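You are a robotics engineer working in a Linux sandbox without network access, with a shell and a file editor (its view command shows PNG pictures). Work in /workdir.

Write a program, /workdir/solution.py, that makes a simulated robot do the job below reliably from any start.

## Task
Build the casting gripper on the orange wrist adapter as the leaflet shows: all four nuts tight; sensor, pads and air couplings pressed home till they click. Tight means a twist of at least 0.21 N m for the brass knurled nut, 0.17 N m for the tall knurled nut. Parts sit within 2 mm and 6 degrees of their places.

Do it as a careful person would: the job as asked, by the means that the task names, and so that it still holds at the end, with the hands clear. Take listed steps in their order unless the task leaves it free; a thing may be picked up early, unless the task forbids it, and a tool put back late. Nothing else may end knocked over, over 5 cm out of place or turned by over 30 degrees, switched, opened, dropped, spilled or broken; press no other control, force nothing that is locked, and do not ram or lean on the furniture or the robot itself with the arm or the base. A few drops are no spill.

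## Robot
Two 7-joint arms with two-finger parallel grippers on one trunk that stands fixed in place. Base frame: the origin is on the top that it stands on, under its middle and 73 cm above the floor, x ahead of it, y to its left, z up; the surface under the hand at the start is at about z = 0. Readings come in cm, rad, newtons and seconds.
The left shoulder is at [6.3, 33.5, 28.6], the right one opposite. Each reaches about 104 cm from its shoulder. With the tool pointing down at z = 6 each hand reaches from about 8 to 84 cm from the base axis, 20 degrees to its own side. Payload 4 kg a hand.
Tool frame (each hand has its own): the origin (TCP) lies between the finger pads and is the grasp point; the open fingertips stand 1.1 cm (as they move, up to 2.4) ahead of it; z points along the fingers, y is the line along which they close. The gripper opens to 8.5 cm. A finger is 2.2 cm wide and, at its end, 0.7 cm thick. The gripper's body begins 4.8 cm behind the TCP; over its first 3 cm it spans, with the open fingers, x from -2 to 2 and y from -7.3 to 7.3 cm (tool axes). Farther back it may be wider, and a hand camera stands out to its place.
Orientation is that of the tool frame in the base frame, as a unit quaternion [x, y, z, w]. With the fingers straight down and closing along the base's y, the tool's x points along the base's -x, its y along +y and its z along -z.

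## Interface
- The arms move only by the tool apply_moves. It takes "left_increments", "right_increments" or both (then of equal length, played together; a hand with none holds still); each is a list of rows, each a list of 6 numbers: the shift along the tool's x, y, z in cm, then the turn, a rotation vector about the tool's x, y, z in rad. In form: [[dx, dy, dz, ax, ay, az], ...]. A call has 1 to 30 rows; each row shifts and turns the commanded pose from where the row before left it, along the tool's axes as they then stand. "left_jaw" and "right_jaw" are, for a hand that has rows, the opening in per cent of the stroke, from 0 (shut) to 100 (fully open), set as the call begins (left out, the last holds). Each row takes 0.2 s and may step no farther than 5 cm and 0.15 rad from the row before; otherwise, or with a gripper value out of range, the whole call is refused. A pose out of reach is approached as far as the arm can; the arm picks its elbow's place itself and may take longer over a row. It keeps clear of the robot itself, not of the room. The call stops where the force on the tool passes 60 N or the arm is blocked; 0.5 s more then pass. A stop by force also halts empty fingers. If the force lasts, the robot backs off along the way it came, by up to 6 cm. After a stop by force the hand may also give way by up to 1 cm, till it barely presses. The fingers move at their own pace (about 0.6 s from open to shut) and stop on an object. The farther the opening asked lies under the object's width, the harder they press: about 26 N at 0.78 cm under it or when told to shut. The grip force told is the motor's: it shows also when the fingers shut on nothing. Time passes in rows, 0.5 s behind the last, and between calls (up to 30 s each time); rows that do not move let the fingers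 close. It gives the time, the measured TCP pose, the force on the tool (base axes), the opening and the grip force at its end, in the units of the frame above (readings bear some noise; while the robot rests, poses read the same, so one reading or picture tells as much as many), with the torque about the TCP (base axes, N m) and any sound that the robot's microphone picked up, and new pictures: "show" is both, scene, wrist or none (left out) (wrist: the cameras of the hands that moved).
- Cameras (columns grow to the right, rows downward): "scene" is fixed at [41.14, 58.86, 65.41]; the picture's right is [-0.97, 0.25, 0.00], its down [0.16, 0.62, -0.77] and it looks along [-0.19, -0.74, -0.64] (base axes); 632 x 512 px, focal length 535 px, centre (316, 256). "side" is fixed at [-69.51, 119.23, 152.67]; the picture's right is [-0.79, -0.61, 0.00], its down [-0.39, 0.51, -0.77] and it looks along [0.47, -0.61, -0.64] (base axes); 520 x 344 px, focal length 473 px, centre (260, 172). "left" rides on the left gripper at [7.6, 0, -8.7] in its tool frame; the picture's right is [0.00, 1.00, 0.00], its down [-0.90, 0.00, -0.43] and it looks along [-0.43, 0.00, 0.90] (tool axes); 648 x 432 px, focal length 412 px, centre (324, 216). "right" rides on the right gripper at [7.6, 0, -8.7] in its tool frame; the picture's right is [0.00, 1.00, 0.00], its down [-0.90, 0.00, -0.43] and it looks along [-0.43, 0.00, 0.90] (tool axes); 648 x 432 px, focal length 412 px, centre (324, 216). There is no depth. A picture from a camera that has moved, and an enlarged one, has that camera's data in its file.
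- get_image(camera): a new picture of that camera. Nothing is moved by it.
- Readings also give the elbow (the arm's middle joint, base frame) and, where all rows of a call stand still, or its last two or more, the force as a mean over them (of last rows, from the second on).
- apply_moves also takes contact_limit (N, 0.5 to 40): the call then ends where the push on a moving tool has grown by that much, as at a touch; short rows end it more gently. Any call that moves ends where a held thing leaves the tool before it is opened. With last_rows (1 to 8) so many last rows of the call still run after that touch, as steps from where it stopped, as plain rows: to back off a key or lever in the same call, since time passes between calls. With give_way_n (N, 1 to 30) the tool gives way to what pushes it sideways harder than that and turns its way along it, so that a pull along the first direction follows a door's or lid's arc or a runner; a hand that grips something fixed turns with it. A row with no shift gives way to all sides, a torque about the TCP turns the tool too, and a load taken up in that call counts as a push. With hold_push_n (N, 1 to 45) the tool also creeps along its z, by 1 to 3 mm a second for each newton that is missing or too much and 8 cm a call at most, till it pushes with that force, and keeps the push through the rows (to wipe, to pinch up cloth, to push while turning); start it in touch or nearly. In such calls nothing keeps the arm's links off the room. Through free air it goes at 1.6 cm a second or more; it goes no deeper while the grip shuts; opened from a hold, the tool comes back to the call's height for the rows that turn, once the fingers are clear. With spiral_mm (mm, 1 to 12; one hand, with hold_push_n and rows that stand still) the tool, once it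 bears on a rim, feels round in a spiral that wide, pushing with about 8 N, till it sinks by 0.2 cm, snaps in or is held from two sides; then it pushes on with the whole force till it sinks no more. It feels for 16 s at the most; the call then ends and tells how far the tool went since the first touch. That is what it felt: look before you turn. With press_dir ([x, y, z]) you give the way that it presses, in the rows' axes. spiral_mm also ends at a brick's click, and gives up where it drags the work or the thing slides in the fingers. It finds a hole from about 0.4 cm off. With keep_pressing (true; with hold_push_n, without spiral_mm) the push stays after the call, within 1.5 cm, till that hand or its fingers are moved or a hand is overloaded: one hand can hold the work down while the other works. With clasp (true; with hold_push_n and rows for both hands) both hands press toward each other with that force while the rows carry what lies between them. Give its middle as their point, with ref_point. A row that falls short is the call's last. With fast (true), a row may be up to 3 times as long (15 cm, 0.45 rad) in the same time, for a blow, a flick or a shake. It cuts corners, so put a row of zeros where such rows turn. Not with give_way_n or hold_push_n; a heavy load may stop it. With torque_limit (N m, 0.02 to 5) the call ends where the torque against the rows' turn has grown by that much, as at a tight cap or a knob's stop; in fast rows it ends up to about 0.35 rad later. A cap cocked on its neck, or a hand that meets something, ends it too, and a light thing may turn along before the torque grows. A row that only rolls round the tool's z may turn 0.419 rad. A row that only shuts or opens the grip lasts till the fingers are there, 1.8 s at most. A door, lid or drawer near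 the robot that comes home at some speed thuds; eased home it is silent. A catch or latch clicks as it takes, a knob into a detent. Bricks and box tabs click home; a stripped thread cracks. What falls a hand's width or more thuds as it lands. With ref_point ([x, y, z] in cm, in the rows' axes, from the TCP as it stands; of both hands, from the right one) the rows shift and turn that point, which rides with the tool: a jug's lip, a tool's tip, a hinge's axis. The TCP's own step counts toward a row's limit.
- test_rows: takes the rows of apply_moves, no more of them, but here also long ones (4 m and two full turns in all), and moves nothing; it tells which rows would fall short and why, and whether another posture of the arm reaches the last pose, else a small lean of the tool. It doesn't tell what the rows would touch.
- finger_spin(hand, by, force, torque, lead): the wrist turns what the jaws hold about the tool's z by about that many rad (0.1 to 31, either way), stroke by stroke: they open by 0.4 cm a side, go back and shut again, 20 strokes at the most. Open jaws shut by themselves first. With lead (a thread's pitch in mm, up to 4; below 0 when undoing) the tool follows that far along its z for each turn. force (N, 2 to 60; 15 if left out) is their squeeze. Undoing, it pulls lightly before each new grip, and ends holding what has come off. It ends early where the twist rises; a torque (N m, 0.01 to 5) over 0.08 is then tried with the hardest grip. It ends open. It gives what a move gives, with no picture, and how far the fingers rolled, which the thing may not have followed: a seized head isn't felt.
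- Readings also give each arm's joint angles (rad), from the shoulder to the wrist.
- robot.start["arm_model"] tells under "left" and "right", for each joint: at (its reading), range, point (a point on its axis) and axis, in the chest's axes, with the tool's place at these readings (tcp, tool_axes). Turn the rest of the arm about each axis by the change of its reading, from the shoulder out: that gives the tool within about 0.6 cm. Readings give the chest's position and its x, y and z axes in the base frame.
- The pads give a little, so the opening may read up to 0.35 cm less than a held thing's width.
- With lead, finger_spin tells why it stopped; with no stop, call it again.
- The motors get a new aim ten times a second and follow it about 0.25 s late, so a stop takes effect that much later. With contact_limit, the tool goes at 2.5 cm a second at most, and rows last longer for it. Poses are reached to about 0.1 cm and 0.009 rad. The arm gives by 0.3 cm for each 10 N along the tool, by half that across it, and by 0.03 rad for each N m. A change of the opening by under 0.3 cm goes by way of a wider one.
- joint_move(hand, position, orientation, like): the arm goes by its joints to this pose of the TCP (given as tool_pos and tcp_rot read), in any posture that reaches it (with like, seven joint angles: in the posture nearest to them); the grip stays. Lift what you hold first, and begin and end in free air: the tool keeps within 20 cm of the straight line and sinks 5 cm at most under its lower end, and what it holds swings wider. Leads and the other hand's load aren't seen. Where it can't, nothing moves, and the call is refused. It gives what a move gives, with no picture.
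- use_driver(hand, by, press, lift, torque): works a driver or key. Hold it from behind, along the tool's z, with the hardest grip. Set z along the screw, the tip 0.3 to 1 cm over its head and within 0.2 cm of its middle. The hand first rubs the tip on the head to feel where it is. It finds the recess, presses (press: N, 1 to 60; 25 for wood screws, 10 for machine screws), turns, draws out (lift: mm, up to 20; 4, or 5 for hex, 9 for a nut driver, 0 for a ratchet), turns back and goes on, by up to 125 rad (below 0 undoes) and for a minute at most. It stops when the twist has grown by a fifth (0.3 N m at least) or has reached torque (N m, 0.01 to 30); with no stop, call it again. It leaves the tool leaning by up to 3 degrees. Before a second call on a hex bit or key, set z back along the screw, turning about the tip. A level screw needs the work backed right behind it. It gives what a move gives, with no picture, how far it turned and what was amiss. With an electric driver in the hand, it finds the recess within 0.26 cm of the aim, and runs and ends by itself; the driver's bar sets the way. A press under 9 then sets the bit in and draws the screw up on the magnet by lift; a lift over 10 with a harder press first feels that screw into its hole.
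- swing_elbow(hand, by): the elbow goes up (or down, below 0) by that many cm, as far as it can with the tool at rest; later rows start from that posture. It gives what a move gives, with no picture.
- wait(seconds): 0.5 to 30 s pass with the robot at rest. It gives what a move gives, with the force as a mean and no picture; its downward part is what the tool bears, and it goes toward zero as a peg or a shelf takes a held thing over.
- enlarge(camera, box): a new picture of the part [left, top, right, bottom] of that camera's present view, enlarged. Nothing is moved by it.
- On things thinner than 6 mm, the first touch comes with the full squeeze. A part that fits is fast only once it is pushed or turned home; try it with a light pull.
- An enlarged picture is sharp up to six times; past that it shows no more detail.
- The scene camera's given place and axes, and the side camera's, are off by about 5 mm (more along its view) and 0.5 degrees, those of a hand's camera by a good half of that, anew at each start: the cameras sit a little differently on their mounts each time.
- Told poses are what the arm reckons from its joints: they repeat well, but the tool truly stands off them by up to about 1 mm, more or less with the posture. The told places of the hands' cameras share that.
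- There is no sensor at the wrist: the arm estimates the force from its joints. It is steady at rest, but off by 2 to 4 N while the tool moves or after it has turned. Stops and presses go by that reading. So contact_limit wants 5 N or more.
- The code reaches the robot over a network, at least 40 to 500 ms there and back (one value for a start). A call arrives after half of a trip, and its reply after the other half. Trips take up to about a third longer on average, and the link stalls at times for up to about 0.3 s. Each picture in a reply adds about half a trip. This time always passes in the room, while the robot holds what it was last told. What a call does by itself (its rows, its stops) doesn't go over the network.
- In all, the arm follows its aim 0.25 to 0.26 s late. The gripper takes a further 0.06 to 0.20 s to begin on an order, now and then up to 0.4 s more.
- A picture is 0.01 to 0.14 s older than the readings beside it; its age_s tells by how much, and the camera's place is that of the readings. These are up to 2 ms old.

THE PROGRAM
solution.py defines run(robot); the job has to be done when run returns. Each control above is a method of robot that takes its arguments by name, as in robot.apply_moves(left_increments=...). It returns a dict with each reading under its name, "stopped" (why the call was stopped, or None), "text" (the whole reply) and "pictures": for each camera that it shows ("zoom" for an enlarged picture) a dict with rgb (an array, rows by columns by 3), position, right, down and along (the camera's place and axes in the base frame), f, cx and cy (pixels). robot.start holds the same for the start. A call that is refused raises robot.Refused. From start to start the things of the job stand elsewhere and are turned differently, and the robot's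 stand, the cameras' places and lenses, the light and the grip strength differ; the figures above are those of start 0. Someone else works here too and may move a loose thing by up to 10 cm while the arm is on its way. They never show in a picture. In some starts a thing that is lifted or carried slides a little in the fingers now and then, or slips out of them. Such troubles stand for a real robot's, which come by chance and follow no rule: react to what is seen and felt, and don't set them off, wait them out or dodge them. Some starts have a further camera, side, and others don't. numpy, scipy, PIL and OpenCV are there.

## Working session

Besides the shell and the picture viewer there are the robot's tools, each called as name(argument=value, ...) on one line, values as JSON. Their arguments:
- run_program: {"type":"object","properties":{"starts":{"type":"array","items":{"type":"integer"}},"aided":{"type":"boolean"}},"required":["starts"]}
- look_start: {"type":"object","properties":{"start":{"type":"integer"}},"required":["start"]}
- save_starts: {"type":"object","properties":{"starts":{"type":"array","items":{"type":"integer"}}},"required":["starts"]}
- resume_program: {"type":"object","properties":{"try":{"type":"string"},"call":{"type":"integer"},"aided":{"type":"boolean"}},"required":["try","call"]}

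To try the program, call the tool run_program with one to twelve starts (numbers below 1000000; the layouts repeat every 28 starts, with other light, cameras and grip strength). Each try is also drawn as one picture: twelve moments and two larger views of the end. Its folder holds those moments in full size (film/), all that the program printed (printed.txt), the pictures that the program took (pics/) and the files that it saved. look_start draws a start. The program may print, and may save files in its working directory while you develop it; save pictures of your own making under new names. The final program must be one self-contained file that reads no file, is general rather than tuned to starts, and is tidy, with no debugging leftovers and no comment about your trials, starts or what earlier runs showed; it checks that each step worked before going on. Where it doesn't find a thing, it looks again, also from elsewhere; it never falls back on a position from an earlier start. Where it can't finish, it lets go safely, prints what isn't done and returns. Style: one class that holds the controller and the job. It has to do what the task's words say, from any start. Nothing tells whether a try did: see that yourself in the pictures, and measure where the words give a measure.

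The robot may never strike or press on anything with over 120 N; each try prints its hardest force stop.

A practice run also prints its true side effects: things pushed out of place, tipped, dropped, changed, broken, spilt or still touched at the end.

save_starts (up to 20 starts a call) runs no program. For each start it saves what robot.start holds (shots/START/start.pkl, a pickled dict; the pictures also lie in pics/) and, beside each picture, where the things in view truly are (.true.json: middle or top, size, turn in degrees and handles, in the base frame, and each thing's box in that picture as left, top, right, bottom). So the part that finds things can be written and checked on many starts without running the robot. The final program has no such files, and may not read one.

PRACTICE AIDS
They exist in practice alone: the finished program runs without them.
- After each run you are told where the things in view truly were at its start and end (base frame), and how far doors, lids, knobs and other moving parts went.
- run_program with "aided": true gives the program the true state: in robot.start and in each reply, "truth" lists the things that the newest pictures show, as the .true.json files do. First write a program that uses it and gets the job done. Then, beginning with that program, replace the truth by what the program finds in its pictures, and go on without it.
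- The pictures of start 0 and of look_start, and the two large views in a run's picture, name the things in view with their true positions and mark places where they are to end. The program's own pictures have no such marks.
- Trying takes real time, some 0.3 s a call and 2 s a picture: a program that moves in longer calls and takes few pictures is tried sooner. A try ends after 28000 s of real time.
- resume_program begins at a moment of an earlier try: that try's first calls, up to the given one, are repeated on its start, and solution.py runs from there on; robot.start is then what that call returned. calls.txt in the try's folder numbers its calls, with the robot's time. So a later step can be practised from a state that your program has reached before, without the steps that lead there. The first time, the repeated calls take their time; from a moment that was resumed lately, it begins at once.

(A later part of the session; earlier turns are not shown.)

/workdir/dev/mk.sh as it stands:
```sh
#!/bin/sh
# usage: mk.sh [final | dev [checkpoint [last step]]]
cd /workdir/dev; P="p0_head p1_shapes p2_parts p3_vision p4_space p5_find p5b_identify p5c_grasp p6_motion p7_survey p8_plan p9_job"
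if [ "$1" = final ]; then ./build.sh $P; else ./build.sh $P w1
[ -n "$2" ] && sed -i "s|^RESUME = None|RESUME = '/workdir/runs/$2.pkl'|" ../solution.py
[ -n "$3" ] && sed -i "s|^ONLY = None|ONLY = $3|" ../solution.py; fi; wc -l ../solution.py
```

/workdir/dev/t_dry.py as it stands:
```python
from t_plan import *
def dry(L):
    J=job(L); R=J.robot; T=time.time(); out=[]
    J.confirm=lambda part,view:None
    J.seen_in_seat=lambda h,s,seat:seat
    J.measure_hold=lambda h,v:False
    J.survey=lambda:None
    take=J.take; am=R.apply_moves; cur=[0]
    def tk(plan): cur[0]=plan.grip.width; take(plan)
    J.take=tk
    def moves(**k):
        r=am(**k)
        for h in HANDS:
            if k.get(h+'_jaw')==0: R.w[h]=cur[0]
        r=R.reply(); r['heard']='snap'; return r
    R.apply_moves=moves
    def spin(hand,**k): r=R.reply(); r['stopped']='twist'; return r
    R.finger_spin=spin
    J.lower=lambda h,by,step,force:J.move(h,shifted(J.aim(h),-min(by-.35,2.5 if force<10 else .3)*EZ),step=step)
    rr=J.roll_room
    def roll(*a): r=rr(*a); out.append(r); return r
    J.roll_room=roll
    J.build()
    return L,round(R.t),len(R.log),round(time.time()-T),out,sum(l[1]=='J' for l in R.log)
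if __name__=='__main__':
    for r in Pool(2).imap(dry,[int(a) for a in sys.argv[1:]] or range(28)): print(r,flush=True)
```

```bash
cd /workdir/dev; cat p7_survey.py p8_plan.py
```

```text
    # ------------------------------------------------------------ learning where things are

    def locate_adapter(self):
        between = np.mean([self.tool(hand)[1, 3] for hand in HANDS])
        seen = orange_place([make_view(picture) for picture in self.robot.start["pictures"].values()])
        for place in [seen] * (seen is not None) + [np.array([33, between + y, 0]) for y in (0, 20, -20, 40)]:
            place = np.array([np.clip(place[0], 28, 36), place[1], 0])
            view = self.go_and_look(HANDS, [(viewpoint(place, a, 1.5, 46), 0) for a in np.arange(8) * np.pi / 4])
            frame = view and find_adapter(view)
            if frame is not None:
                self.adapter = thing(ADAPTER, pose(frame[:3, 3] * [1, 1, 0], axes_from(EZ, frame[:3, 0])))
                self.fitted.append(self.adapter)
                corner = pose(self.adapter.frame[:3, 3])
                self.room += [thing(WALLS, corner), thing(NEIGHBOUR, corner)]
                self.furniture = [thing(LEAFLET_ZONE, corner @ pose((11, 0, 0), LEAFLET_LEAN))]
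                return view
        raise RuntimeError("the adapter is nowhere to be seen")

    def adapter_views(self, hand):
        """Three close views of the adapter, with the camera on as different sides of the hand as the arm allows."""
        target, views = carry(self.adapter.frame, (-1, 0, BAR)), []
        inward = np.arctan2(*(self.arms[hand].shoulder - target)[1::-1])
        options = np.array(list(itertools.product(np.arange(-8, 8) * np.pi / 8, (0.8, 1.0, 1.2, 1.5, 1.9, 2.2), (20, 25, 32, 42))))
        tools = np.array([viewpoint(target, inward + azimuth, elevation, distance) for azimuth, elevation, distance in options])
        for side in np.array([-1.5, 0, 1.5]) * (-1 if self.joints(hand)[6] > 0 else 1):
            costs = np.abs(options - (side, 1.2, 0)) @ (10, 6, 0.5)
            for view in views:
                costs += [40 * max(0.8 - apart(tool, view.tool)[1], 0) for tool in tools]
            views += filter(None, [self.go_and_look([hand], list(zip(tools, costs)))])
        return views

    def overhead_view(self, hands, x, y, distance):
        """A view straight down on a place given in the adapter's frame."""
        target = carry(self.adapter.frame, (x, y, 0))
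        return self.go_and_look(hands, [(viewpoint(target, a + b, elevation, distance), 12 * abs(b) + 12 * abs(elevation - 1.5))
                                        for a in (-np.pi / 2, np.pi / 2) for b in (0, -0.4, 0.4) for elevation in (1.2, 1.5, 1.8)])

    def overhead_views(self, hand, x):
        """Views down on the hand's share of the table."""
        stations = [y for y in STATIONS if (self.adapter.frame[1, 3] * 1.3 + y > 0) == (hand == "left")]
        return list(filter(None, (self.overhead_view([hand], x, y, 45) for y in stations[::1 if hand == "left" else -1])))

    def survey(self):
        """Finds the adapter, learns the cameras' errors from it, and finds the boards, the leaflet and the parts."""
        for hand in HANDS:
            self.set_posture(hand)
        views = [self.locate_adapter()]
        for hand in (views[0].hand, OTHER[views[0].hand]):
            views += self.adapter_views(hand) + self.overhead_views(hand, -7)
        self.adapter.frame = calibrate(ADAPTER, self.adapter.frame, views, self.errors,
                                       (0.8, 0.7, 0.6, 0.5, 0.4, 0.3, 0.3, 0.2, 0.2, 0.15, 0.1, 0.1, 0.07, 0.07))
        self.furniture = find_furniture(views, self.adapter)
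        self.take_stock(views)

    def missing(self):
        """The kinds of which fewer parts are known than the steps need."""
        known = [t.kind for t in self.fitted + self.loose + list(filter(None, self.held.values()))]
        needed = [step.kind for step in self.steps]
        return [kind for kind in KINDS if known.count(kind) < needed.count(kind)]

    def close_view(self, place, size, earlier, slope=1.05):
        """A view of a place, past the things around it and from another side than the earlier views."""
        probes = place + np.array([[0, 0, -0.8], *(0.3 * size * heading(a) - 0.5 * EZ for a in np.arange(6) * np.pi / 3)])
        options = list(itertools.product(np.arange(12) * np.pi / 6, (0.5, 0.8, 1.05, 1.3, 1.55), (0, 6, 14)))
        tools = np.array([viewpoint(place, azimuth, elevation, 13 + 1.5 * size + far) for azimuth, elevation, far in options])
        eyes = (tools @ CAMERA)[:, :3, 3]
        costs = np.array([6 * abs(elevation - slope) + far / 2 for _, elevation, far in options])
        for item in self.scenery():
            blocked = hidden(item.shape, local(item.frame, np.tile(probes, (len(eyes), 1))), local(item.frame, eyes.repeat(len(probes), 0)))
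            costs += 30 * blocked.reshape(len(eyes), -1).mean(axis=1)
        for view in earlier:
            costs += 30 * np.maximum(0.7 - angle(eyes - place, view.camera[:3, 3] - place), 0)
        return self.go_and_look(HANDS, list(zip(tools, costs)), place, size)

    def side_views(self, place, size, count):
        views = []
        for _ in range(count):
            views += filter(None, [self.close_view(place, size, views)])
        return views

    def examine(self, spot, kinds, far, least_views=1):
        """Looks closely at a spot, from further sides while in doubt, and notes the part that lies there; tells whether one does."""
        size, things, close, parts = 15 if kinds == ["body"] else 6, self.scenery(), [], []
        on_top = spot is not None and spot[2] > 4
        while spot is not None and len(close) < 3:
            view = self.close_view(spot, size, close)
            if not view:
                break
            close = close + [view]
            parts = ranked([*guesses(view, spot, kinds, things, 3.2 + size / 15, on_top), *parts], close, showing(far, spot, things, 3), things)
            score = parts[0].score if parts else 0
            spot = middle_of(parts[0]) if score > SURE else spot
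            rivals = [part for part in parts[1:] if part.score > score - 2 and np.linalg.norm(middle_of(part) - spot) < 2.5]
            plain = score > 2 * SURE and is_level(parts[0]) and not rivals
            if len(close) >= least_views and (plain or score < 1 or (score > SURE and len(close) > 1)):
                break
        found = [part for part in parts[:1] if part.score > SURE and not any(alike(part, known) for known in self.loose + self.fitted)]
        self.loose += found
        return bool(found)

    def take_stock(self, views, least_views=1):
        """Examines what the views show on the table beside the known things, till no part is missing."""
        for view in views:
            view.doubt = 0.35
        if "body" in self.missing():
            self.examine(blue_spot(views, self.scenery(), self.adapter, False), ["body"], views, least_views)
        kinds, visited = sorted({step.kind for step in self.steps if not step.part} - {"body"}), []
        for least in (0.3, 0.22, 0.14):
            spots = busy_spots(views, self.scenery(), self.adapter) if set(kinds) & set(self.missing()) else []
            spots = [spot for strength, spot in spots if strength > least][:20]
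            while spots and set(kinds) & set(self.missing()):
                spot = spots.pop(np.argmin(cdist(spots, visited[-1:] or spots[:1])))
                explained = gap_to_place(spot, self.loose + self.room[1:] + self.furniture[-1:]) < 0.8
                if not explained and all(np.linalg.norm(spot - seen) > 1.5 for seen in visited):
                    if self.examine(spot, kinds, views, least_views) and gap_to_place(spot, self.loose[-1:]) > 1.5:
                        self.examine(spot, kinds, views, least_views)
                    visited.append(spot)

    def search_gripper(self, kind, near):
        """Looks for a part on the gripper and under it, beginning near a place."""
        if kind == "body":
            views = self.side_views(carry(self.adapter.frame, BAR * EZ), 14, 3)
            self.examine(blue_spot(views, self.scenery(), self.adapter, True), [kind], views, 2)
            return
        places = carry(self.adapter.frame, [(-6, 0, 0), *((0, y, 0) for y in (-10.5, -3.5, 3.5, 10.5))])
        places = np.array(sorted(places, key=lambda place: np.linalg.norm(place - near)))
        tops = places + np.outer(ground_level(places + 20 * EZ, self.fitted), EZ)
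        for spot in [*tops, *(place for place in places if gap_to_place(place + 2 * EZ, self.fitted) > 0)]:
            if kind in self.missing():
                self.examine(spot + 1.3 * EZ, [kind], [], 1)

    def search(self, kind):
        """Looks for a missing part where it was last seen, about the gripper, and all over the table."""
        place = self.last_seen.get(kind)
        ways = [lambda x=x: self.take_stock([view for hand in HANDS for view in self.overhead_views(hand, x)], 2) for x in (-14, 2)]
        near = place is not None and gap_to_place([*place[:2], BAR], [self.adapter]) < FAR
        ways.insert(0 if near else 1, lambda: self.search_gripper(kind, place if near else middle_of(self.adapter)))
        if place is not None:
            ways.insert(0, lambda: self.take_stock(self.side_views(place * [1, 1, 0], 18, 2)))
        for way in ways:
            if kind in self.missing():
                way()
        if kind not in self.missing():
            self.last_seen.pop(kind, None)

    def confirm(self, part, view):
        """Brings a loose part's pose up to date from a new view; a part that has left its place is noted as missing."""
        things = self.scenery(without=part)
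        seen = judged(part, [view], [], things)
        if seen.score < SURE / 2 or np.linalg.norm(middle_of(seen) - middle_of(part)) > 0.8:
            self.lose(part)
            raise RuntimeError(f"the {part.kind} is no longer where it was")
        for earlier in part.views:
            earlier.doubt = 0.2
        vars(part).update(vars(ranked(variants(part, things), part.views[-2:] + [view], [], things)[0]))
        part.frame = fit(part.shape, part.frame, [view], (0.3, 0.2, 0.12, 0.08), LEVEL, nearby(part, things))

    def lose(self, part):
        self.loose = [t for t in self.loose if t is not part]
        self.last_seen[part.kind] = middle_of(part)

    # ------------------------------------------------------------ planning how to take a part

    def seat(self, step):
        """The pose in which a step's part is to end."""
        if step.host is None:
            return self.adapter.frame @ step.seat
        host = self.steps[step.host]
        return (host.part.frame if host.part else self.seat(host)) @ step.seat

    def step_for(self, part):
        """The last step that uses a part of this kind."""
        return [step for step in self.steps if step.kind == part.kind][-1]

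    def things_at(self, step, part):
        """What will stand around a part when its step comes."""
        before = [s for s in self.steps[:step.number] if not s.part]
        gone = {s.kind for s in before} - {step.kind}
        return (self.room + self.furniture + self.fitted + [t for t in self.loose if t is not part and t.kind not in gone]
                + [thing(SHAPES[s.kind], self.seat(s), s.kind) for s in before])

    def takes(self, hand, part, grips, things):
        """The ways in which a hand can take a part with one of the grips, the cheapest first."""
        if not grips:
            return
        tools = part.frame @ np.array([grip.tool for grip in grips])
        widths, openings, costs = np.array([(grip.width, grip.opening, grip.cost) for grip in grips]).T
        gaps, joints = self.room_at(hand, tools, widths, things)
        costs += strain(joints) / 3 + self.effort(hand, joints) / 2
        for share in (0, 0.15, 0.4, 1):
            live = np.flatnonzero(gaps > TOUCHING)
            if len(live):
                stops = [tool + share * (standoff(tool) - tool) for tool in tools[live]]
                gaps[live] = np.minimum(gaps[live], self.room_at(hand, stops, openings[live], things + [part])[0] - share ** 2)
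        costs += 20 * np.maximum(0.6 - gaps, 0)
        for index in sorted(np.flatnonzero(gaps > TOUCHING), key=lambda i: costs[i])[:30]:
            if way_out(part, grips[index], things):
                yield Record(hand=hand, part=part, grip=grips[index], cost=costs[index], gap=gaps[index], place=None)

    def seat_choices(self, hand, step, tools_on_part, things):
        """For each pose of the tool on a part, the cost of fitting it so (inf where it can't be), and its pose in the seat."""
        kind, frames = KINDS[step.kind], self.seat(step) @ symmetries(step.kind)
        tools = (frames @ np.array(tools_on_part)[:, None]).reshape(-1, 4, 4)
        hovers = pose((kind.rim + HOVER) * EZ) @ tools
        (gaps, joints), (above, _) = (self.room_at(hand, t, kind.width + 0.8, things) for t in (tools, hovers))
        costs = strain(joints) + 8 * np.maximum(1.2 - gaps, 0) + self.effort(hand, joints) / 2
        rims, eyes = np.tile(frames[0, :3, 3] + (kind.rim + 0.05) * EZ, (len(tools), 1)), (hovers @ CAMERA)[:, :3, 3]
        costs += 8 * np.any([hidden(t.shape, local(t.frame, rims), local(t.frame, eyes)) for t in things], axis=0)
        costs = np.where((gaps > 0.02) & (above > 1), costs, np.inf).reshape(len(tools_on_part), -1)
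        return costs.min(axis=1), frames[costs.argmin(axis=1)]

    def seating_grips(self, step, part):
        """For each hand, the grips with which it can bring a part into its seat, with the cost of that added."""
        grips, found = fitting_grips(step.kind), {}
        plains = {id(grip.plain): grip.plain for grip in grips}
        for hand in HANDS:
            costs = dict(zip(plains, self.seat_choices(hand, step, list(plains.values()), self.things_at(step, part))[0]))
            found[hand] = [Record(**{**vars(grip), "cost": grip.cost + costs[id(grip.plain)]})
                           for grip in grips if costs[id(grip.plain)] < np.inf]
        return found

    def fitting_plan(self, part, step, grips=None):
        """The best way to take a part so that it can go straight into its seat, or None."""
        if part.kind == "ring" and part.frame[2, 2] < 0:
            part.frame = part.frame @ pose(2 * part.shape.middle, turn(np.pi * EX))
        if tilt_of(part) > 0.55:
            return None
        grips = grips or self.seating_grips(step, part)
        plans = [next(self.takes(hand, part, grips[hand], self.things_at(step, part)), None) for hand in HANDS]
        return min(filter(None, plans), key=lambda plan: plan.cost, default=None)

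    def free_places(self, hand, part, grip, things):
        """Poses on the table in which the hand can leave a part that it holds so, the handiest first."""
        spots = carry(self.adapter.frame, list(itertools.product(np.arange(-26, 16, 3), np.arange(-46, 46, 3), [0])))
        standing = [t for t in things if t.shape is not TABLE]
        probes = np.column_stack([spots + EZ, np.zeros(len(spots))])[:, None]
        room = np.minimum(gap_to_things(probes, standing), gap_to_balls(probes, MAST) - 8)
        reach = np.linalg.norm((spots - self.arms[hand].shoulder)[:, :2], axis=1)
        costs = (np.linalg.norm(spots - middle_of(part), axis=1) + np.linalg.norm(spots - self.adapter.frame[:3, 3], axis=1)) / 15
        costs += 2 * (FAR - room) + np.maximum(np.abs(reach - 42) - 12, 0) / 2
        order = [i for i in np.argsort(costs) if room[i] > 4 and spots[i, 0] > 8]
        rest = shifted(grip.rest, -carry(grip.rest, part.shape.middle) * [1, 1, 0])
        for some in (order[k:k + 25] for k in range(0, len(order), 25)):
            frames = np.array([pose(spots[i], turn(a * EZ)) @ rest for i in some for a in np.arange(12) * np.pi / 6])
            gaps, joints = self.room_at(hand, frames @ grip.tool, grip.opening, standing)
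            above = self.room_at(hand, [standoff(tool) for tool in frames @ grip.tool], grip.opening, things)[0]
            around = gap_to_things(placed(frames, part_balls(part.shape)), standing)
            worth = costs[some].repeat(12) + strain(joints) + self.effort(hand, joints) / 2
            yield from (frames[i] for i in np.argsort(worth) if gaps[i] > 1.2 and above[i] > 1.2 and around[i] > 2.5)

    def moving_plan(self, part, things, counts=(2500, 12000), may_lie=True):
        """The best way to set a part down where it can be taken for fitting, or at least be set upright from; or None."""
        step = self.step_for(part)
        seating = self.seating_grips(step, part)

        def leads_on(place, upright):
            there, part.frame = part.frame, place
            onward = self.fitting_plan(part, step, seating) if upright else self.moving_plan(part, things, (1500,), False)
            part.frame = there
            return onward and onward.gap > TOUCHING + 0.05

        for count, upright in itertools.product(counts * any(seating.values()), (True, False)[:1 + may_lie]):
            grips = moving_grips(part, upright, count, self.random)
            plans = [plan for hand in HANDS for plan in itertools.islice(self.takes(hand, part, grips, things), 3)]
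            for plan in sorted(plans, key=lambda plan: plan.cost):
                places = itertools.islice(self.free_places(plan.hand, part, plan.grip, things), 0, 60 if may_lie else 1, 7)
                plan.place = next((place for place in places if not may_lie or leads_on(place, upright)), None)
                if plan.place is not None:
                    return plan
        return None

    def unblocking_plan(self, part):
        """A way to take one of a part's loose neighbours away from it, or None."""
        keep_off = thing(make_shape(rod(14, -1, 0.1, "others"), spacing=4), pose(middle_of(part) * [1, 1, 0]))
        neighbours = [other for other in nearby(part, self.loose, 5.9) if other is not part]
        for other in sorted(neighbours, key=lambda t: gap_to_place(middle_of(part), [t])):
            plan = self.moving_plan(other, self.things(without=other) + [keep_off], (2500,))
            if plan:
                return plan
        return None

    def plan_for(self, step):
        """What to do next toward a step: fit one of its parts, set one upright or in reach, or clear the way to one."""
        parts = [part for part in self.loose if part.kind == step.kind]
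        for planner in (lambda part: self.fitting_plan(part, step), lambda part: self.moving_plan(part, self.things(without=part)),
                        self.unblocking_plan):
            plans = list(filter(None, map(planner, parts)))
            if plans:
                return min(plans, key=lambda plan: plan.cost + 20 * (plan.part.score < 1.5 * SURE))
        raise RuntimeError(f"no hand can take the {step.kind}")

    def early_plan(self, part):
        """A way to move a part now, if the growing gripper would hem it in; else None."""
        step = self.step_for(part)
        if step.number < 2 or not nearby(part, [self.adapter], 5.9):
            return None
        later = self.fitting_plan(part, step)
        if later and later.gap > 0.25:
            return None
        plan = self.moving_plan(part, self.things(without=part))
        return plan if plan or later or self.moving_plan(part, self.things_at(step, part)) else self.unblocking_plan(part)
```

```bash
cd /workdir/dev; cat p9_job.py
```

```text
    # ------------------------------------------------------------ taking a part and putting it down

    def settle(self, hand, goal, near, true, opening=None):
        """Brings the tool within near cm and true rad of a goal, aiming past it by what the arm falls short."""
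        aim = goal
        for _ in range(4):
            if self.move(hand, aim, opening, step=0.5, contact_limit=15):
                raise RuntimeError(f"the {hand} hand met something over the gripper")
            distance, twist = apart(self.tool(hand), goal)
            if distance < near and twist < true:
                break
            aim = goal @ inverse(self.tool(hand)) @ aim

    def take(self, plan):
        """Looks at a part from close by, grips it and lifts it out from among the other things."""
        hand, part, grip, things = plan.hand, plan.part, plan.grip, self.things(without=plan.part)
        self.travel(hand, standoff(part.frame @ grip.tool), grip.opening)
        self.confirm(part, self.look(hand, middle_of(part), part.shape.radius + 3))
        if not any(self.takes(hand, part, [grip], things)):
            raise RuntimeError(f"the {part.kind} needs another grip")
        goal = part.frame @ grip.tool
        self.move(hand, standoff(goal))
        self.move(hand, goal, contact_limit=9)
        if apart(self.tool(hand), goal)[0] > 0.45:
            raise RuntimeError(f"the {hand} hand met something on its way to the {part.kind}")
        self.play(hand, [self.aim(hand)], 0)
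        if not -0.45 < self.width(hand) - grip.width < 0.3:
            self.play(hand, [self.aim(hand)], grip.opening)
            self.lose(part)
            raise RuntimeError(f"the {hand} hand did not get hold of the {part.kind}")
        miss = inverse(goal) @ self.tool(hand)
        part.in_hand = inverse(grip.tool @ pose(miss[:3, 3] * [1, 0, 1], turn(turn_vector(miss[:3, :3]) * EY)))
        part.grip, self.held[hand] = grip, part
        self.loose = [t for t in self.loose if t is not part]
        if self.play(hand, through([self.aim(hand)] + way_out(part, grip, things), step=1.0), contact_limit=20):
            raise RuntimeError(f"the {part.kind} caught on something")

    def measure_hold(self, hand, view):
        """Learns from a view how the part sits in the fingers; tells whether it has slid."""
        part = self.held[hand]
        before = view.tool @ part.in_hand
        frame, shown = held_pose(part.shape, before, view)
        if shown < 0.33:
            raise RuntimeError(f"the {part.kind} does not sit in the fingers as it should")
        part.in_hand = inverse(view.tool) @ frame
        distance, twist = apart(before, frame)
        return distance > 0.6 or twist > 0.12

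    def height(self, hand, place):
        """How high the held part is over a place."""
        return (self.tool(hand) @ self.held[hand].in_hand)[2, 3] - place[2, 3]

    def lower(self, hand, by, step, force):
        """Lowers the hand in short steps, till it pushes with a force at the most."""
        return self.move(hand, shifted(self.aim(hand), -by * EZ), step=step, contact_limit=force)

    def release(self, hand, opening):
        self.held[hand] = None
        self.play(hand, [self.aim(hand)], opening)

    def withdraw(self, hand):
        self.move(hand, standoff(self.aim(hand)), step=2.5)

    def put_down(self, hand, place, measure=True):
        """Leaves the held part on the table, in about this pose."""
        part = self.held[hand]
        self.travel(hand, shifted(place, STANDOFF * EZ) @ inverse(part.in_hand))
        if measure:
            self.measure_hold(hand, self.look(hand))
        goal = place @ inverse(part.in_hand)
        self.move(hand, raised(shifted(goal, 0.8 * EZ), goal[2, 3] + 0.4 - lowest(hands_at([goal], part.grip.width))[0]),
                  step=0.5, contact_limit=12)
        for _ in range(2):
            if self.height(hand, place) > 0.25:
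                self.lower(hand, self.height(hand, place) + 0.35, 0.12, 5)
        part.frame, part.views = place, []
        part.frame = list(variants(part, []))[-1].frame if 0.02 < tilt_of(part) < 0.4 else place
        self.release(hand, part.grip.width + 1.4)
        self.loose.append(part)
        self.withdraw(hand)

    def put_aside(self, hand):
        """Leaves the held part in a free place, standing as well as the grip allows."""
        part, grip = self.held[hand], self.held[hand].grip
        rest = getattr(grip, "rest", pose())
        grip = Record(tool=inverse(part.in_hand), opening=grip.width + 1.4, rest=rest)
        place = next(self.free_places(hand, part, grip, self.things()), None)
        if place is None:
            raise RuntimeError(f"there is no place for the {part.kind}")
        self.put_down(hand, place, measure=False)

    def shift_part(self, plan):
        self.take(plan)
        self.put_down(plan.hand, plan.place)

    # ------------------------------------------------------------ fitting a part

    def seen_motion(self, view, step, screens):
        """The motion from where the step's seat is thought to be to where a view shows it."""
        motion = best_motion(self.fitted, [view], (0.5, 0.4, 0.3, 0.2, 0.15, 0.1, 0.07), (0.15, 0.15, 0.05, 0.002, 0.002, 0.005), screens)
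        if step.host is None:
            return motion
        host = self.steps[step.host].part
        others = [thing(t.shape, motion @ t.frame) for t in self.fitted if t is not host]
        return best_motion([thing(host.shape, motion @ host.frame)], [view], (0.12, 0.08, 0.06),
                           (0.05, 0.05, 0.02, 0.002, 0.002, 0.01), screens + others) @ motion

    def feel_for_seat(self, hand):
        """Bears lightly on the held part and leads it round in a spiral; tells whether it sank, is caught or slides freely."""
        middle, passed = shifted(self.aim(hand), -0.3 * EZ), [self.tool(hand)[:3, 3]]
        for k in range(22):
            self.move(hand, shifted(middle, (0.1 + 0.025 * k) * heading(k * np.pi / 3)), step=0.15)
            passed.append(self.tool(hand)[:3, 3])
            if passed[-1][2] < passed[0][2] - 0.2:
                self.move(hand, pose([*passed[-1][:2], middle[2, 3]], middle[:3, :3]))
                return "sank"
        self.move(hand, shifted(middle, 0.3 * EZ))
        return "caught" if np.ptp(passed, axis=0)[:2].max() < 0.45 else "free"

    def enter(self, hand, kind, seat):
        """Lowers the held part into its seat, as far as it goes without force; tells whether it got there."""
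        goal = shifted(seat, (kind.rim + 0.4) * EZ) @ inverse(self.held[hand].in_hand)
        self.settle(hand, goal, 0.07, 0.004 if self.held[hand].kind == "body" else 0.012)
        for attempt, force in enumerate((6, 12, 12, 12, 16)):
            felt = attempt > 1 and self.feel_for_seat(hand)
            if felt == "free":
                return False
            self.lower(hand, self.height(hand, seat) - kind.entered + 0.35, 0.2, force)
            height = self.height(hand, seat)
            if felt == "caught" or height < kind.entered + 0.3:
                return height < kind.rim - 0.15
        return False

    def insert(self, hand, step):
        """Brings the held part over its seat, aims by a view of both and enters it; returns the seat as seen."""
        part, kind = self.held[hand], KINDS[step.kind]
        for _ in range(5):
            (cost,), (seat,) = self.seat_choices(hand, step, [shifted(inverse(part.in_hand), 0.3 * EZ)], self.things())
            if cost == np.inf:
                break
            self.travel(hand, shifted(seat, (kind.rim + HOVER) * EZ) @ inverse(part.in_hand))
            view = self.look(hand)
            if self.measure_hold(hand, view):
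                continue
            seat = self.seen_motion(view, step, [thing(part.shape, view.tool @ part.in_hand)]) @ seat
            if self.enter(hand, kind, seat):
                return seat
            self.move(hand, raised(self.aim(hand), view.tool[2, 3]), step=0.5)
        raise RuntimeError(f"the {step.kind} does not go into its seat")

    def press_home(self, hand, step, seat):
        """Presses a part in with the shut fingertips, till it clicks."""
        kind = KINDS[step.kind]
        top = carry(seat, SHAPES[step.kind].high[2] * EZ)
        over = pose(top + (fingertip(0) + kind.entered + 0.7) * EZ, axes_from(-EZ, self.aim(hand)[:3, 0]))
        for force in (28, 38):
            if "snap" not in self.sounds:
                self.move(hand, raised(self.aim(hand), over[2, 3]), step=1.5)
                self.settle(hand, over, 0.1, 0.02, opening=0)
                self.lower(hand, 3, 0.2, force)
        return "snap" in self.sounds

    def roll_room(self, hand, axis, opening):
        """The rolls about its axis that the tool can take from this pose, in steps, in the way that tightens."""
        arm, ends = self.arms[hand], []
        for sign in (-1, 1):
            tools = np.array([axis @ pose(axes=turn(sign * ROLL_STEP * k * EZ)) for k in range(1, 27)])
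            joints = follow(arm, self.joints(hand), tools)[0][1:]
            free = (joint_room(arm, joints) > 0.12) & (self.clearance(hand, tools, joints, opening, self.things()) > 0.05)
            other = self.arm_balls(OTHER[hand], self.joints(OTHER[hand]))[0]
            free &= gap_to_balls(self.arm_balls(hand, joints), other) > 2 * SELF_GAP
            ends.append(sign * np.argmin(np.append(free, False)))
        return max(ends[0], ends[1] - 26), ends[1]

    def nut_grip(self, hand, step, seat):
        """The pose of the tool on the knurl of a nut, upright and turned as it is now."""
        kind = KINDS[step.kind]
        return pose(seat[:3, 3] + (kind.tip + 0.15 + fingertip(kind.width)) * EZ, axes_from(-EZ, self.aim(hand)[:3, 0]))

    def run_down(self, hand, step, seat):
        """Turns a nut that stands on its stud most of the way down, in long strokes with a light grip."""
        kind, axis = KINDS[step.kind], self.nut_grip(hand, step, seat)
        loose, light = kind.width + 0.7, kind.width - 0.55
        self.move(hand, axis, step=1.0)
        first, last = self.roll_room(hand, axis, loose)
        rolled = [axis @ pose(axes=turn(ROLL_STEP * k * EZ)) for k in range(first, last + 1)]
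        at, left, stops = -first, FREE_RUN, 0
        while left > 0 and stops < 3 and len(rolled) > 6:
            stroke = rolled[at:][:int(left / ROLL_STEP) + 2]
            stops += bool(self.play(hand, stroke[:1] * 2 + [shifted(tool, -0.1 * EZ) for tool in stroke], light, torque_limit=0.65))
            if self.width(hand) < light + 0.1:
                raise RuntimeError(f"the {step.kind} does not stand on its stud")
            end = min(range(at, at + len(stroke)), key=lambda k: (apart(rolled[k], self.tool(hand))[1]))
            left -= ROLL_STEP * (end - at)
            at = 0 if left > 0 else min(end, len(rolled) // 2)
            self.play(hand, [self.aim(hand)] * 2 + rolled[at:end + 1][::-1], loose)

    def tighten(self, hand, step, seat):
        """Turns a nut till its twist has risen well past what counts as tight; tells whether it has."""
        kind = KINDS[step.kind]
        for _ in range(4):
            self.move(hand, self.nut_grip(hand, step, seat), kind.width + 0.7, step=1.0)
            stopped = self.call("finger_spin", hand=hand, by=16, force=15, torque=1.45 * kind.twist, lead=10 * THREAD_PITCH)["stopped"]
            self.aims[hand], self.openings[hand] = self.told(hand), self.width(hand)
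            if "twist" in str(stopped) or "nothing" in str(stopped):
                return "twist" in stopped
        return False

    def seen_in_seat(self, hand, step, seat):
        """The seat itself if views show a step's part in it; else the pose near it in which they show the part, or None."""
        shape, kind, views = SHAPES[step.kind], KINDS[step.kind], []
        for view in self.seat_views(hand, thing(shape, seat)):
            view.camera = inverse(self.seen_motion(view, step, [thing(shape, seat)])) @ view.camera
            views.append(view)
            frames = [fit(shape, shifted(seat, up * EZ), views, (0.2, 0.15, 0.1, 0.08, 0.06), (0.08, 0.08, 0.1, 0.01, 0.01, 0.02), self.fitted)
                      for up in (0, 0.3, 0.6, kind.rim)]
            scores = [agreement(shape, frame, views, 0.07, self.fitted) for frame in frames]
            best = np.argmax(np.dot(scores, (1, -0.3)))
            distance, twist = apart(frames[best], seat)
            shown = np.divide(*scores[best]) > 0.33 - 0.05 * len(views)
            if shown and distance < 0.22 and twist < 0.08:
                return seat
        return frames[best] if shown else None

    def seat_views(self, hand, part):
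        """Views of a part on the gripper: from where the hand is, then from low down on further sides."""
        views = [self.look(hand)]
        yield views[0]
        for _ in range(2):
            view = self.close_view(middle_of(part), part.shape.radius + 3, views, slope=0.5)
            if view:
                views.append(view)
                yield view

    def make_fast(self, hand, step, seat):
        """Tightens a part or presses it home, if it needs that, and backs off; tells whether the twist rose or it clicked."""
        kind = KINDS[step.kind]
        fast = self.tighten(hand, step, seat) if kind.twist else kind.clicks and self.press_home(hand, step, seat)
        self.withdraw(hand)
        return fast

    def fit_part(self, hand, step):
        """Seats the held part, makes it fast and checks by eye that it is in its place."""
        part, kind, self.sounds = self.held[hand], KINDS[step.kind], ""
        seat = part.frame = self.insert(hand, step)
        try:
            if kind.clicks:
                self.lower(hand, 1.6, 0.2, 22)
            seat = pose([*(self.tool(hand) @ part.in_hand)[:2, 3], seat[2, 3]], seat[:3, :3])
            true_seat = min(self.seat(step) @ symmetries(step.kind), key=lambda frame: apart(frame, seat)[1])
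            self.release(hand, kind.width + 0.8)
            if kind.twist:
                self.run_down(hand, step, seat)
            fast, over = self.make_fast(hand, step, seat), self.aim(hand)
            self.loose.append(part)
            seen = self.seen_in_seat(hand, step, true_seat)
            if (kind.twist or kind.clicks) and seen is not None and seen is not true_seat:
                self.travel(hand, over, kind.width + 0.8)
                fast = self.make_fast(hand, step, seat)
                seen = self.seen_in_seat(hand, step, true_seat)
        except RuntimeError:
            self.lose(part)
            raise
        if fast or (seen is true_seat and not kind.twist):
            self.loose = [t for t in self.loose if t is not part]
            step.part, part.frame = part, true_seat
            self.fitted.append(part)
            return
        if seen is None:
            self.lose(part)
        else:
            part.frame, part.views = seen, []
        raise RuntimeError(f"the {step.kind} is not fast in its place")

    # ------------------------------------------------------------ the job

    def recover(self):
        """Backs both hands out of whatever they are near, and sets down what they hold."""
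        for hand in HANDS:
            if gap_to_things(hands_at([self.tool(hand)], self.width(hand)), self.surroundings())[0] < 0.5:
                self.move(hand, shifted(self.aim(hand), STANDOFF * EZ) if self.held[hand] else standoff(self.aim(hand)), step=1.5)
            if self.held[hand]:
                self.put_aside(hand)

    def persist(self, piece_of_work, *arguments):
        """Repeats a piece of work till it tells that it is done, recovering from what goes wrong."""
        troubles = []
        for _ in range(ROUNDS):
            try:
                if troubles:
                    self.recover()
                if piece_of_work(*arguments):
                    return
            except RuntimeError as trouble:
                troubles.append(str(trouble))
                print(f"Setback: {trouble}.")
                if troubles.count(str(trouble)) > 2 and "slipped" not in str(trouble):
                    break
        raise RuntimeError("the setbacks do not end")

    def clear_adapter(self):
        """Moves one of the parts that the growing gripper would hem in; tells whether none is left."""
        plan = next(filter(None, map(self.early_plan, self.loose)), None)
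        if plan:
            self.shift_part(plan)
        return not plan

    def advance(self, step):
        """Does the next thing toward a step; tells whether the step is done."""
        for kind in list(self.last_seen):
            self.search(kind)
        if not any(part.kind == step.kind for part in self.loose):
            self.search(step.kind)
        if not any(part.kind == step.kind for part in self.loose):
            raise RuntimeError(f"the {step.kind} is nowhere to be seen")
        plan = self.plan_for(step)
        if plan.place is not None:
            self.shift_part(plan)
            return False
        self.take(plan)
        self.fit_part(plan.hand, step)
        return True

    def stand_clear(self):
        """Leaves both hands empty and well away from the gripper."""
        self.recover()
        for hand in HANDS * bool(self.adapter):
            self.make_way(hand, np.array([[*middle_of(self.adapter), 15]]))
        return True

    def build(self):
        try:
            self.survey()
            self.persist(self.clear_adapter)
            for step in self.steps:
                self.persist(self.advance, step)
        except RuntimeError as trouble:
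            print(f"Giving up: {trouble}.")
        try:
            self.persist(self.stand_clear)
        except RuntimeError:
            print("The hands could not be taken clear.")
        undone = [step.kind for step in self.steps if not step.part]
        print("Not fitted: " + ", ".join(undone) + "." if undone else "The gripper is built.")


def run(robot):
    CastingGripperJob(robot).build()
```

```bash
cd /workdir/dev; cat w1.py; cat lg.sh; cat rl.py
```

```text
# ================================================================ development wrapper
RESUME = None
ONLY = None
LADDER = {}


def run(robot):
    import pickle, traceback, os, time, sys, io
    np.set_printoptions(precision=2, suppress=True, linewidth=200)
    G = globals(); here = os.getcwd(); os.makedirs('v', exist_ok=True)
    named = {id(G[k]): k for k in ('ADAPTER', 'TABLE', 'WALLS', 'NEIGHBOUR', 'CLUTTER', 'LEAFLET', 'LEAFLET_ZONE', 'BOARD')}
    named.update({id(s): 'S:' + k for k, s in SHAPES.items()})
    out = open('log.txt', 'w'); N = Record(calls=0, views=0, depth=0, truth={}, cpu=time.process_time())
    class P(pickle.Pickler):
        def persistent_id(s, o):
            if id(o) in named: return named[id(o)]
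            if o is robot: return 'robot'
            if isinstance(o, Record) and hasattr(o, 'layers') and hasattr(o, 'file'): return ('view', o.file, o.camera.tolist(), o.doubt)
    def load_view(f):
        v = Record(**U(open(f + '.pkl', 'rb')).load()); v.rgb = cv2.imread(f + '.png')[..., ::-1].copy()
        v.layers = [edge_layer(v.rgb, s) for s in (1, 2, 4)]; v.tones = v.layers[0].tones; return v
    class U(pickle.Unpickler):
        def persistent_load(s, k):
            if k == 'robot': return robot
            if isinstance(k, tuple): v = load_view(k[1]); v.camera = np.array(k[2]); v.doubt = k[3]; return v
            return SHAPES[k[2:]] if k.startswith('S:') else G[k]
    def log(*a): print('%4d %6.1f' % (N.calls, J.readings['t']), '  ' * N.depth, *a, file=out, flush=True)
    def short(x):
        if isinstance(x, np.ndarray) and x.shape == (4, 4): return '%s/%s' % (x[:3, 3], np.degrees([angle(x[:3, 2], EZ), np.arctan2(x[1, 0], x[0, 0])]).round(1))
        if isinstance(x, np.ndarray) and x.size > 9: return '[..]'
        if isinstance(x, Record):
            if hasattr(x, 'layers'): return 'v%s' % os.path.basename(x.file)
            if hasattr(x, 'grip') and hasattr(x, 'gap'): return 'plan(%s %s c%.0f g%.2f tool %s open %.1f place %s)' % (x.hand, short(x.part), x.cost, x.gap, short(x.part.frame @ x.grip.tool), x.grip.opening, short(x.place))
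            if hasattr(x, 'number'): return 'step%d:%s' % (x.number, x.kind)
            if hasattr(x, 'shape'): return '%s@%s T%.0f s%.1f' % (x.kind, middle_of(x), np.degrees(tilt_of(x)), getattr(x, 'score', 0))
            return '.'
        if isinstance(x, (list, tuple)): return '[' + ','.join(map(short, x)) + ']' if len(x) < 4 else '[%d]' % len(x)
        if isinstance(x, (float, np.floating)): return '%.2f' % x
        return getattr(x, '__name__', None) or str(x)[:150]
    NAMES = {'ring': 'centring ring', 'body': 'gripper body', 'brass nut': 'brass knurled nut', 'sensor': 'part sensor', 'finger': 'gripper finger', 'tall nut': 'tall knurled nut', 'pad': 'nylon finger pad', 'blue coupling': 'blue air coupling', 'red coupling': 'red air coupling'}
    def versus(kind, frame):
        m = carry(frame, SHAPES[kind].middle); ts = [t for t in J.readings.get('truth') or [] if t['name'] == NAMES[kind]]
        if not ts: return 'no truth'
        t = min(ts, key=lambda t: np.linalg.norm(t['centre'] - m))
        return 'est-true %s tilt %.1f true %s yaw %.1f true %s' % (m - t['centre'], np.degrees(angle(frame[:3, 2], EZ)), t['tilt'], np.degrees(np.arctan2(frame[1, 0], frame[0, 0])), t['yaw'])
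    class Dev(CastingGripperJob):
        def call(s, control, **k):
            r = CastingGripperJob.call(s, control, **k); N.calls += 1
            if r.get('heard'): log('HEARD', r['heard'])
            if control == 'finger_spin': log('spin', r['stopped'], r.get('fingers rolled'), r.get('strokes'), s.joints(k['hand']), s.tool(k['hand'])[:3, 3], 'w', s.width(k['hand']))
            return r
        def play(s, hand, path, opening=None, **k):
            try: r = 'EXC'; r = CastingGripperJob.play(s, hand, path, opening, **k); return r
            finally:
                T, A = s.tool(hand), s.aim(hand)
                log('play', hand[0], len(path), short(opening), {a: short(b) for a, b in k.items()} or '', 'at', T[:3, 3], 'err', T[:3, 3] - A[:3, 3], (1000 * turn_vector(T[:3, :3] @ A[:3, :3].T)).round().astype(int),
                    'F', np.round(s.readings[hand + '_ft_force']).astype(int), 'Tz', s.readings[hand + '_torque'][2], 'w', s.width(hand), 'q', s.joints(hand).round(1), (r or '').replace('the commanded pose', 'cp')[:110])
        def look(s, hand, target=None, span=None):
            v = CastingGripperJob.look(s, hand, target, span); N.views += 1; v.file = '%s/v/%03d' % (here, N.views)
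            cv2.imwrite(v.file + '.png', v.rgb[..., ::-1]); d = {k: x for k, x in vars(v).items() if k not in ('rgb', 'layers', 'tones')}
            d.update(truth=s.readings.get('truth'), things=[thing(t.shape, t.frame, t.kind) for t in s.furniture + s.fitted + s.loose], held=s.held[hand] and thing(s.held[hand].shape, v.tool @ s.held[hand].in_hand, s.held[hand].kind))
            P(open(v.file + '.pkl', 'wb')).dump(d); log('look', hand[0], 'v%03d' % N.views, 'cam-tcp', v.tool[:3, 3] - s.tool(hand)[:3, 3]); return v
        def confirm(s, part, view):
            before = part.frame; CastingGripperJob.confirm(s, part, view); log('moved', short(apart(before, part.frame)), short(part), versus(part.kind, part.frame))
        def measure_hold(s, hand, view):
            p = s.held[hand]; b = p.in_hand; r = CastingGripperJob.measure_hold(s, hand, view)
            log('in hand change', carry(p.in_hand, p.shape.middle) - carry(b, p.shape.middle), np.degrees(turn_vector(p.in_hand[:3, :3] @ b[:3, :3].T)), 'agree', np.round(agreement(p.shape, view.tool @ p.in_hand, [view]), 1), versus(p.kind, view.tool @ p.in_hand)); return r
        def seen_motion(s, view, step, screens):
            m = CastingGripperJob.seen_motion(s, view, step, screens); f = s.seat(step); log('seat motion', (m @ f)[:3, 3] - f[:3, 3], (1000 * turn_vector(m[:3, :3])).round()); return m
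        def seen_in_seat(s, hand, step, seat):
            r = CastingGripperJob.seen_in_seat(s, hand, step, seat); log('seen-seat', r is seat, *([versus(step.kind, r), (r - seat)[:3, 3]] if r is not None else [])); return r
        def lower(s, hand, by, step, force):
            return CastingGripperJob.lower(s, hand, by, step, force)
        def height(s, hand, place):
            h = CastingGripperJob.height(s, hand, place); log('off', (s.tool(hand) @ s.held[hand].in_hand)[:3, 3] - place[:3, 3]) if N.last != N.calls else 0; N.last = N.calls; return h
        def examine(s, spot, kinds, far, least_views=1):
            n = len(s.loose); r = CastingGripperJob.examine(s, spot, kinds, far, least_views)
            log('examined', spot, *([short(s.loose[-1]), versus(s.loose[-1].kind, s.loose[-1].frame)] if len(s.loose) > n else ['nothing'])); return r
        def tighten(s, hand, step, seat):
            if step.number != LADDER.get(int(here.split('start')[-1])): return CastingGripperJob.tighten(s, hand, step, seat)
            kind = KINDS[step.kind]
            for tq in (0.07, 0.12, 0.17, 0.21, 0.26, 0.32, 0.42, 0.55, 0.7, 0.9, 1.2):
                s.move(hand, s.nut_grip(hand, step, seat), kind.width + 0.7, step=1.0)
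                r = s.call("finger_spin", hand=hand, by=16 if tq < .1 else 3, force=15, torque=tq, lead=1.0)
                s.aims[hand], s.openings[hand] = s.told(hand), s.width(hand)
                s.call('get_image', camera=hand); log('LADDER', tq, r['stopped'], r.get('fingers rolled'), r.get('strokes'), versus(step.kind, seat), r['text'][:400].replace('\n', ' ') if tq == .21 else '')
                if 'crack' in s.sounds: break
            return True
        def survey(s):
            if not s.adapter: CastingGripperJob.survey(s); log('adapter', short(s.adapter.frame), 'missing', s.missing())
        def persist(s, work, *a):
            if (a and a[0].part) or (work.__name__ == 'clear_adapter' and s.steps[0].part): return
            if a and ONLY is not None and a[0].number > ONLY: raise KeyboardInterrupt
            CastingGripperJob.persist(s, work, *a)
    N.last = -1
    def checkpoint(name):
        J.readings.pop('pictures', None); P(open('%s/ck%04d.pkl' % (here, N.calls), 'wb')).dump(vars(J))
    def traced(name):
        f = getattr(Dev, name)
        def g(s, *a, **k):
            if name in ('advance', 'clear_adapter', 'recover'): checkpoint(name)
            log('>', name, *map(short, a)); N.depth += 1; c = time.process_time()
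            try: r = f(s, *a, **k)
            except RuntimeError as e: N.depth -= 1; log('!', name, e); raise
            N.depth -= 1
            if r is not None and name not in ('advance',): log('<', name, short(r), 'cpu %.0f' % (time.process_time() - c))
            return r
        g.__name__ = name; setattr(Dev, name, g)
    for name in TRACED: traced(name)
    if robot.start['t'] > 0:
        J = Dev.__new__(Dev); vars(J).update(U(open(RESUME, 'rb')).load()); J.readings.update(robot.start); N.calls = int(RESUME[-8:-4])
    else:
        J = Dev(robot)
    try:
        J.build()
    except (Exception, KeyboardInterrupt):
        log(traceback.format_exc()); print(traceback.format_exc()[-300:])
    print('t %.0f calls %d cpu %.0f' % (J.readings['t'], N.calls, time.process_time() - N.cpu))


TRACED = ('advance', 'clear_adapter', 'recover', 'take', 'put_down', 'put_aside', 'insert', 'enter', 'feel_for_seat', 'press_home', 'run_down', 'tighten', 'roll_room',
          'search', 'search_gripper', 'take_stock', 'plan_for', 'make_way', 'set_posture', 'stand_clear')
#!/bin/sh
# lg.sh run from to [full]: compact log between call numbers
awk -v a=$2 -v b=$3 '$1>=a && $1<=b' /workdir/runs/$1/log.txt | sed -E 's/  +/ /g; s/\[ /[/g; s/ \]/]/g; s/stopped in row ([0-9]+) \([a-z]+ hand\):/STOP\1/; s/the force on the tool changed.*/contact/; s/ None / /; s/cam-tcp.*//; s/cpu 0$//; s/.contact_limit.: /cl/; s/.torque_limit.: /tl/' | if [ -z "$4" ]; then grep -v -E "> (plan_for|take|insert|enter|roll_room|make_way) |< (enter|insert|roll_room)|seat motion" | sed -E 's/ err \[[^]]*\] \[[^]]*\]//; s/ q \[[^]]*\]//; s/ Tz [-0-9.]*//' | grep -v -E "^ ?[0-9]+ [0-9.]+ play [lr] [0-9]+ ([0-9.]+ )?at .* w [0-9.]+ *$"; else cat; fi | cut -c1-210
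# loads saved views and checkpoints of dev runs
import os; os.environ['OMP_NUM_THREADS']=os.environ['OPENBLAS_NUM_THREADS']='1'
import sys; sys.path.insert(0,'/workdir/dev')
from devlib import *
g=load(*'p0_head p1_shapes p2_parts p3_vision p4_space p5_find p5b_identify p5c_grasp p6_motion p7_survey p8_plan p9_job'.split()); globals().update(g)
class U(pickle.Unpickler):
    def persistent_load(s,k):
        if k=='robot': return None
        if isinstance(k,tuple): v=lv(k[1]); v.camera=np.array(k[2]); v.doubt=k[3]; return v
        return SHAPES[k[2:]] if k.startswith('S:') else g[k]
def lv(f,n=None):
    if n is not None: f='/workdir/runs/%s/v/%03d'%(f,n)
    v=Record(**U(open(f+'.pkl','rb')).load()); v.rgb=cv2.imread(f+'.png')[...,::-1].copy()
    v.layers=[edge_layer(v.rgb,s) for s in (1,2,4)]; v.tones=v.layers[0].tones; return v
def ck(run,n):
    J=CastingGripperJob.__new__(CastingGripperJob); vars(J).update(U(open('/workdir/runs/%s/ck%04d.pkl'%(run,n),'rb')).load()); return J
def show(views,name,cols=2,scale=1,over=True):
    ims=[]
    for v in views:
        items=[(t.shape,t.frame) for t in v.things+[v.held]*bool(v.held)] if over else []
        im=overlay(g,v,items,scale); cv2.putText(im,os.path.basename(v.file),(5,18),0,.6,(255,255,0),2); ims.append(cv2.resize(im,(648*scale,432*scale)))
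    while len(ims)%cols: ims.append(ims[0]*0)
    cv2.imwrite('/workdir/pics/'+name+'.png',np.vstack([np.hstack(ims[i:i+cols]) for i in range(0,len(ims),cols)])[...,::-1])
if __name__=='__main__':
    a=sys.argv; show([lv(a[1],int(n)) for n in a[3:]],a[2],cols=min(2,len(a)-3) if len(a)<9 else 3,over=not a[2].startswith('raw'))
```

```bash
cd /workdir/dev; cat ed.py; sed -i 's/self.examine(spot + 1.3 \* EZ, \[kind\], \[\], 1)/self.examine(spot + 1.3 * EZ, [kind], [], 2)/' p7_survey.py; grep -n "1.3 \* EZ" p7_survey.py; ./mk.sh dev; sed -i 's/^LADDER = {}/LADDER = {28: 3, 30: 8, 44: 8, 43: 3}/' ../solution.py; timeout 500 python3 t_dry.py 0 2>&1 | tail -5
```

```text
def sub(p,*pairs):
    p='/workdir/dev/'+p; s=open(p).read()
    for a,b in pairs:
        assert a in s,(p,a); s=s.replace(a,b)
    open(p,'w').write(s)
131:                self.examine(spot + 1.3 * EZ, [kind], [], 2)
2207 ../solution.py
(0, 1179, 717, 48, [(np.int64(-9), np.int64(17)), (np.int64(-3), np.int64(23))], 2)
```

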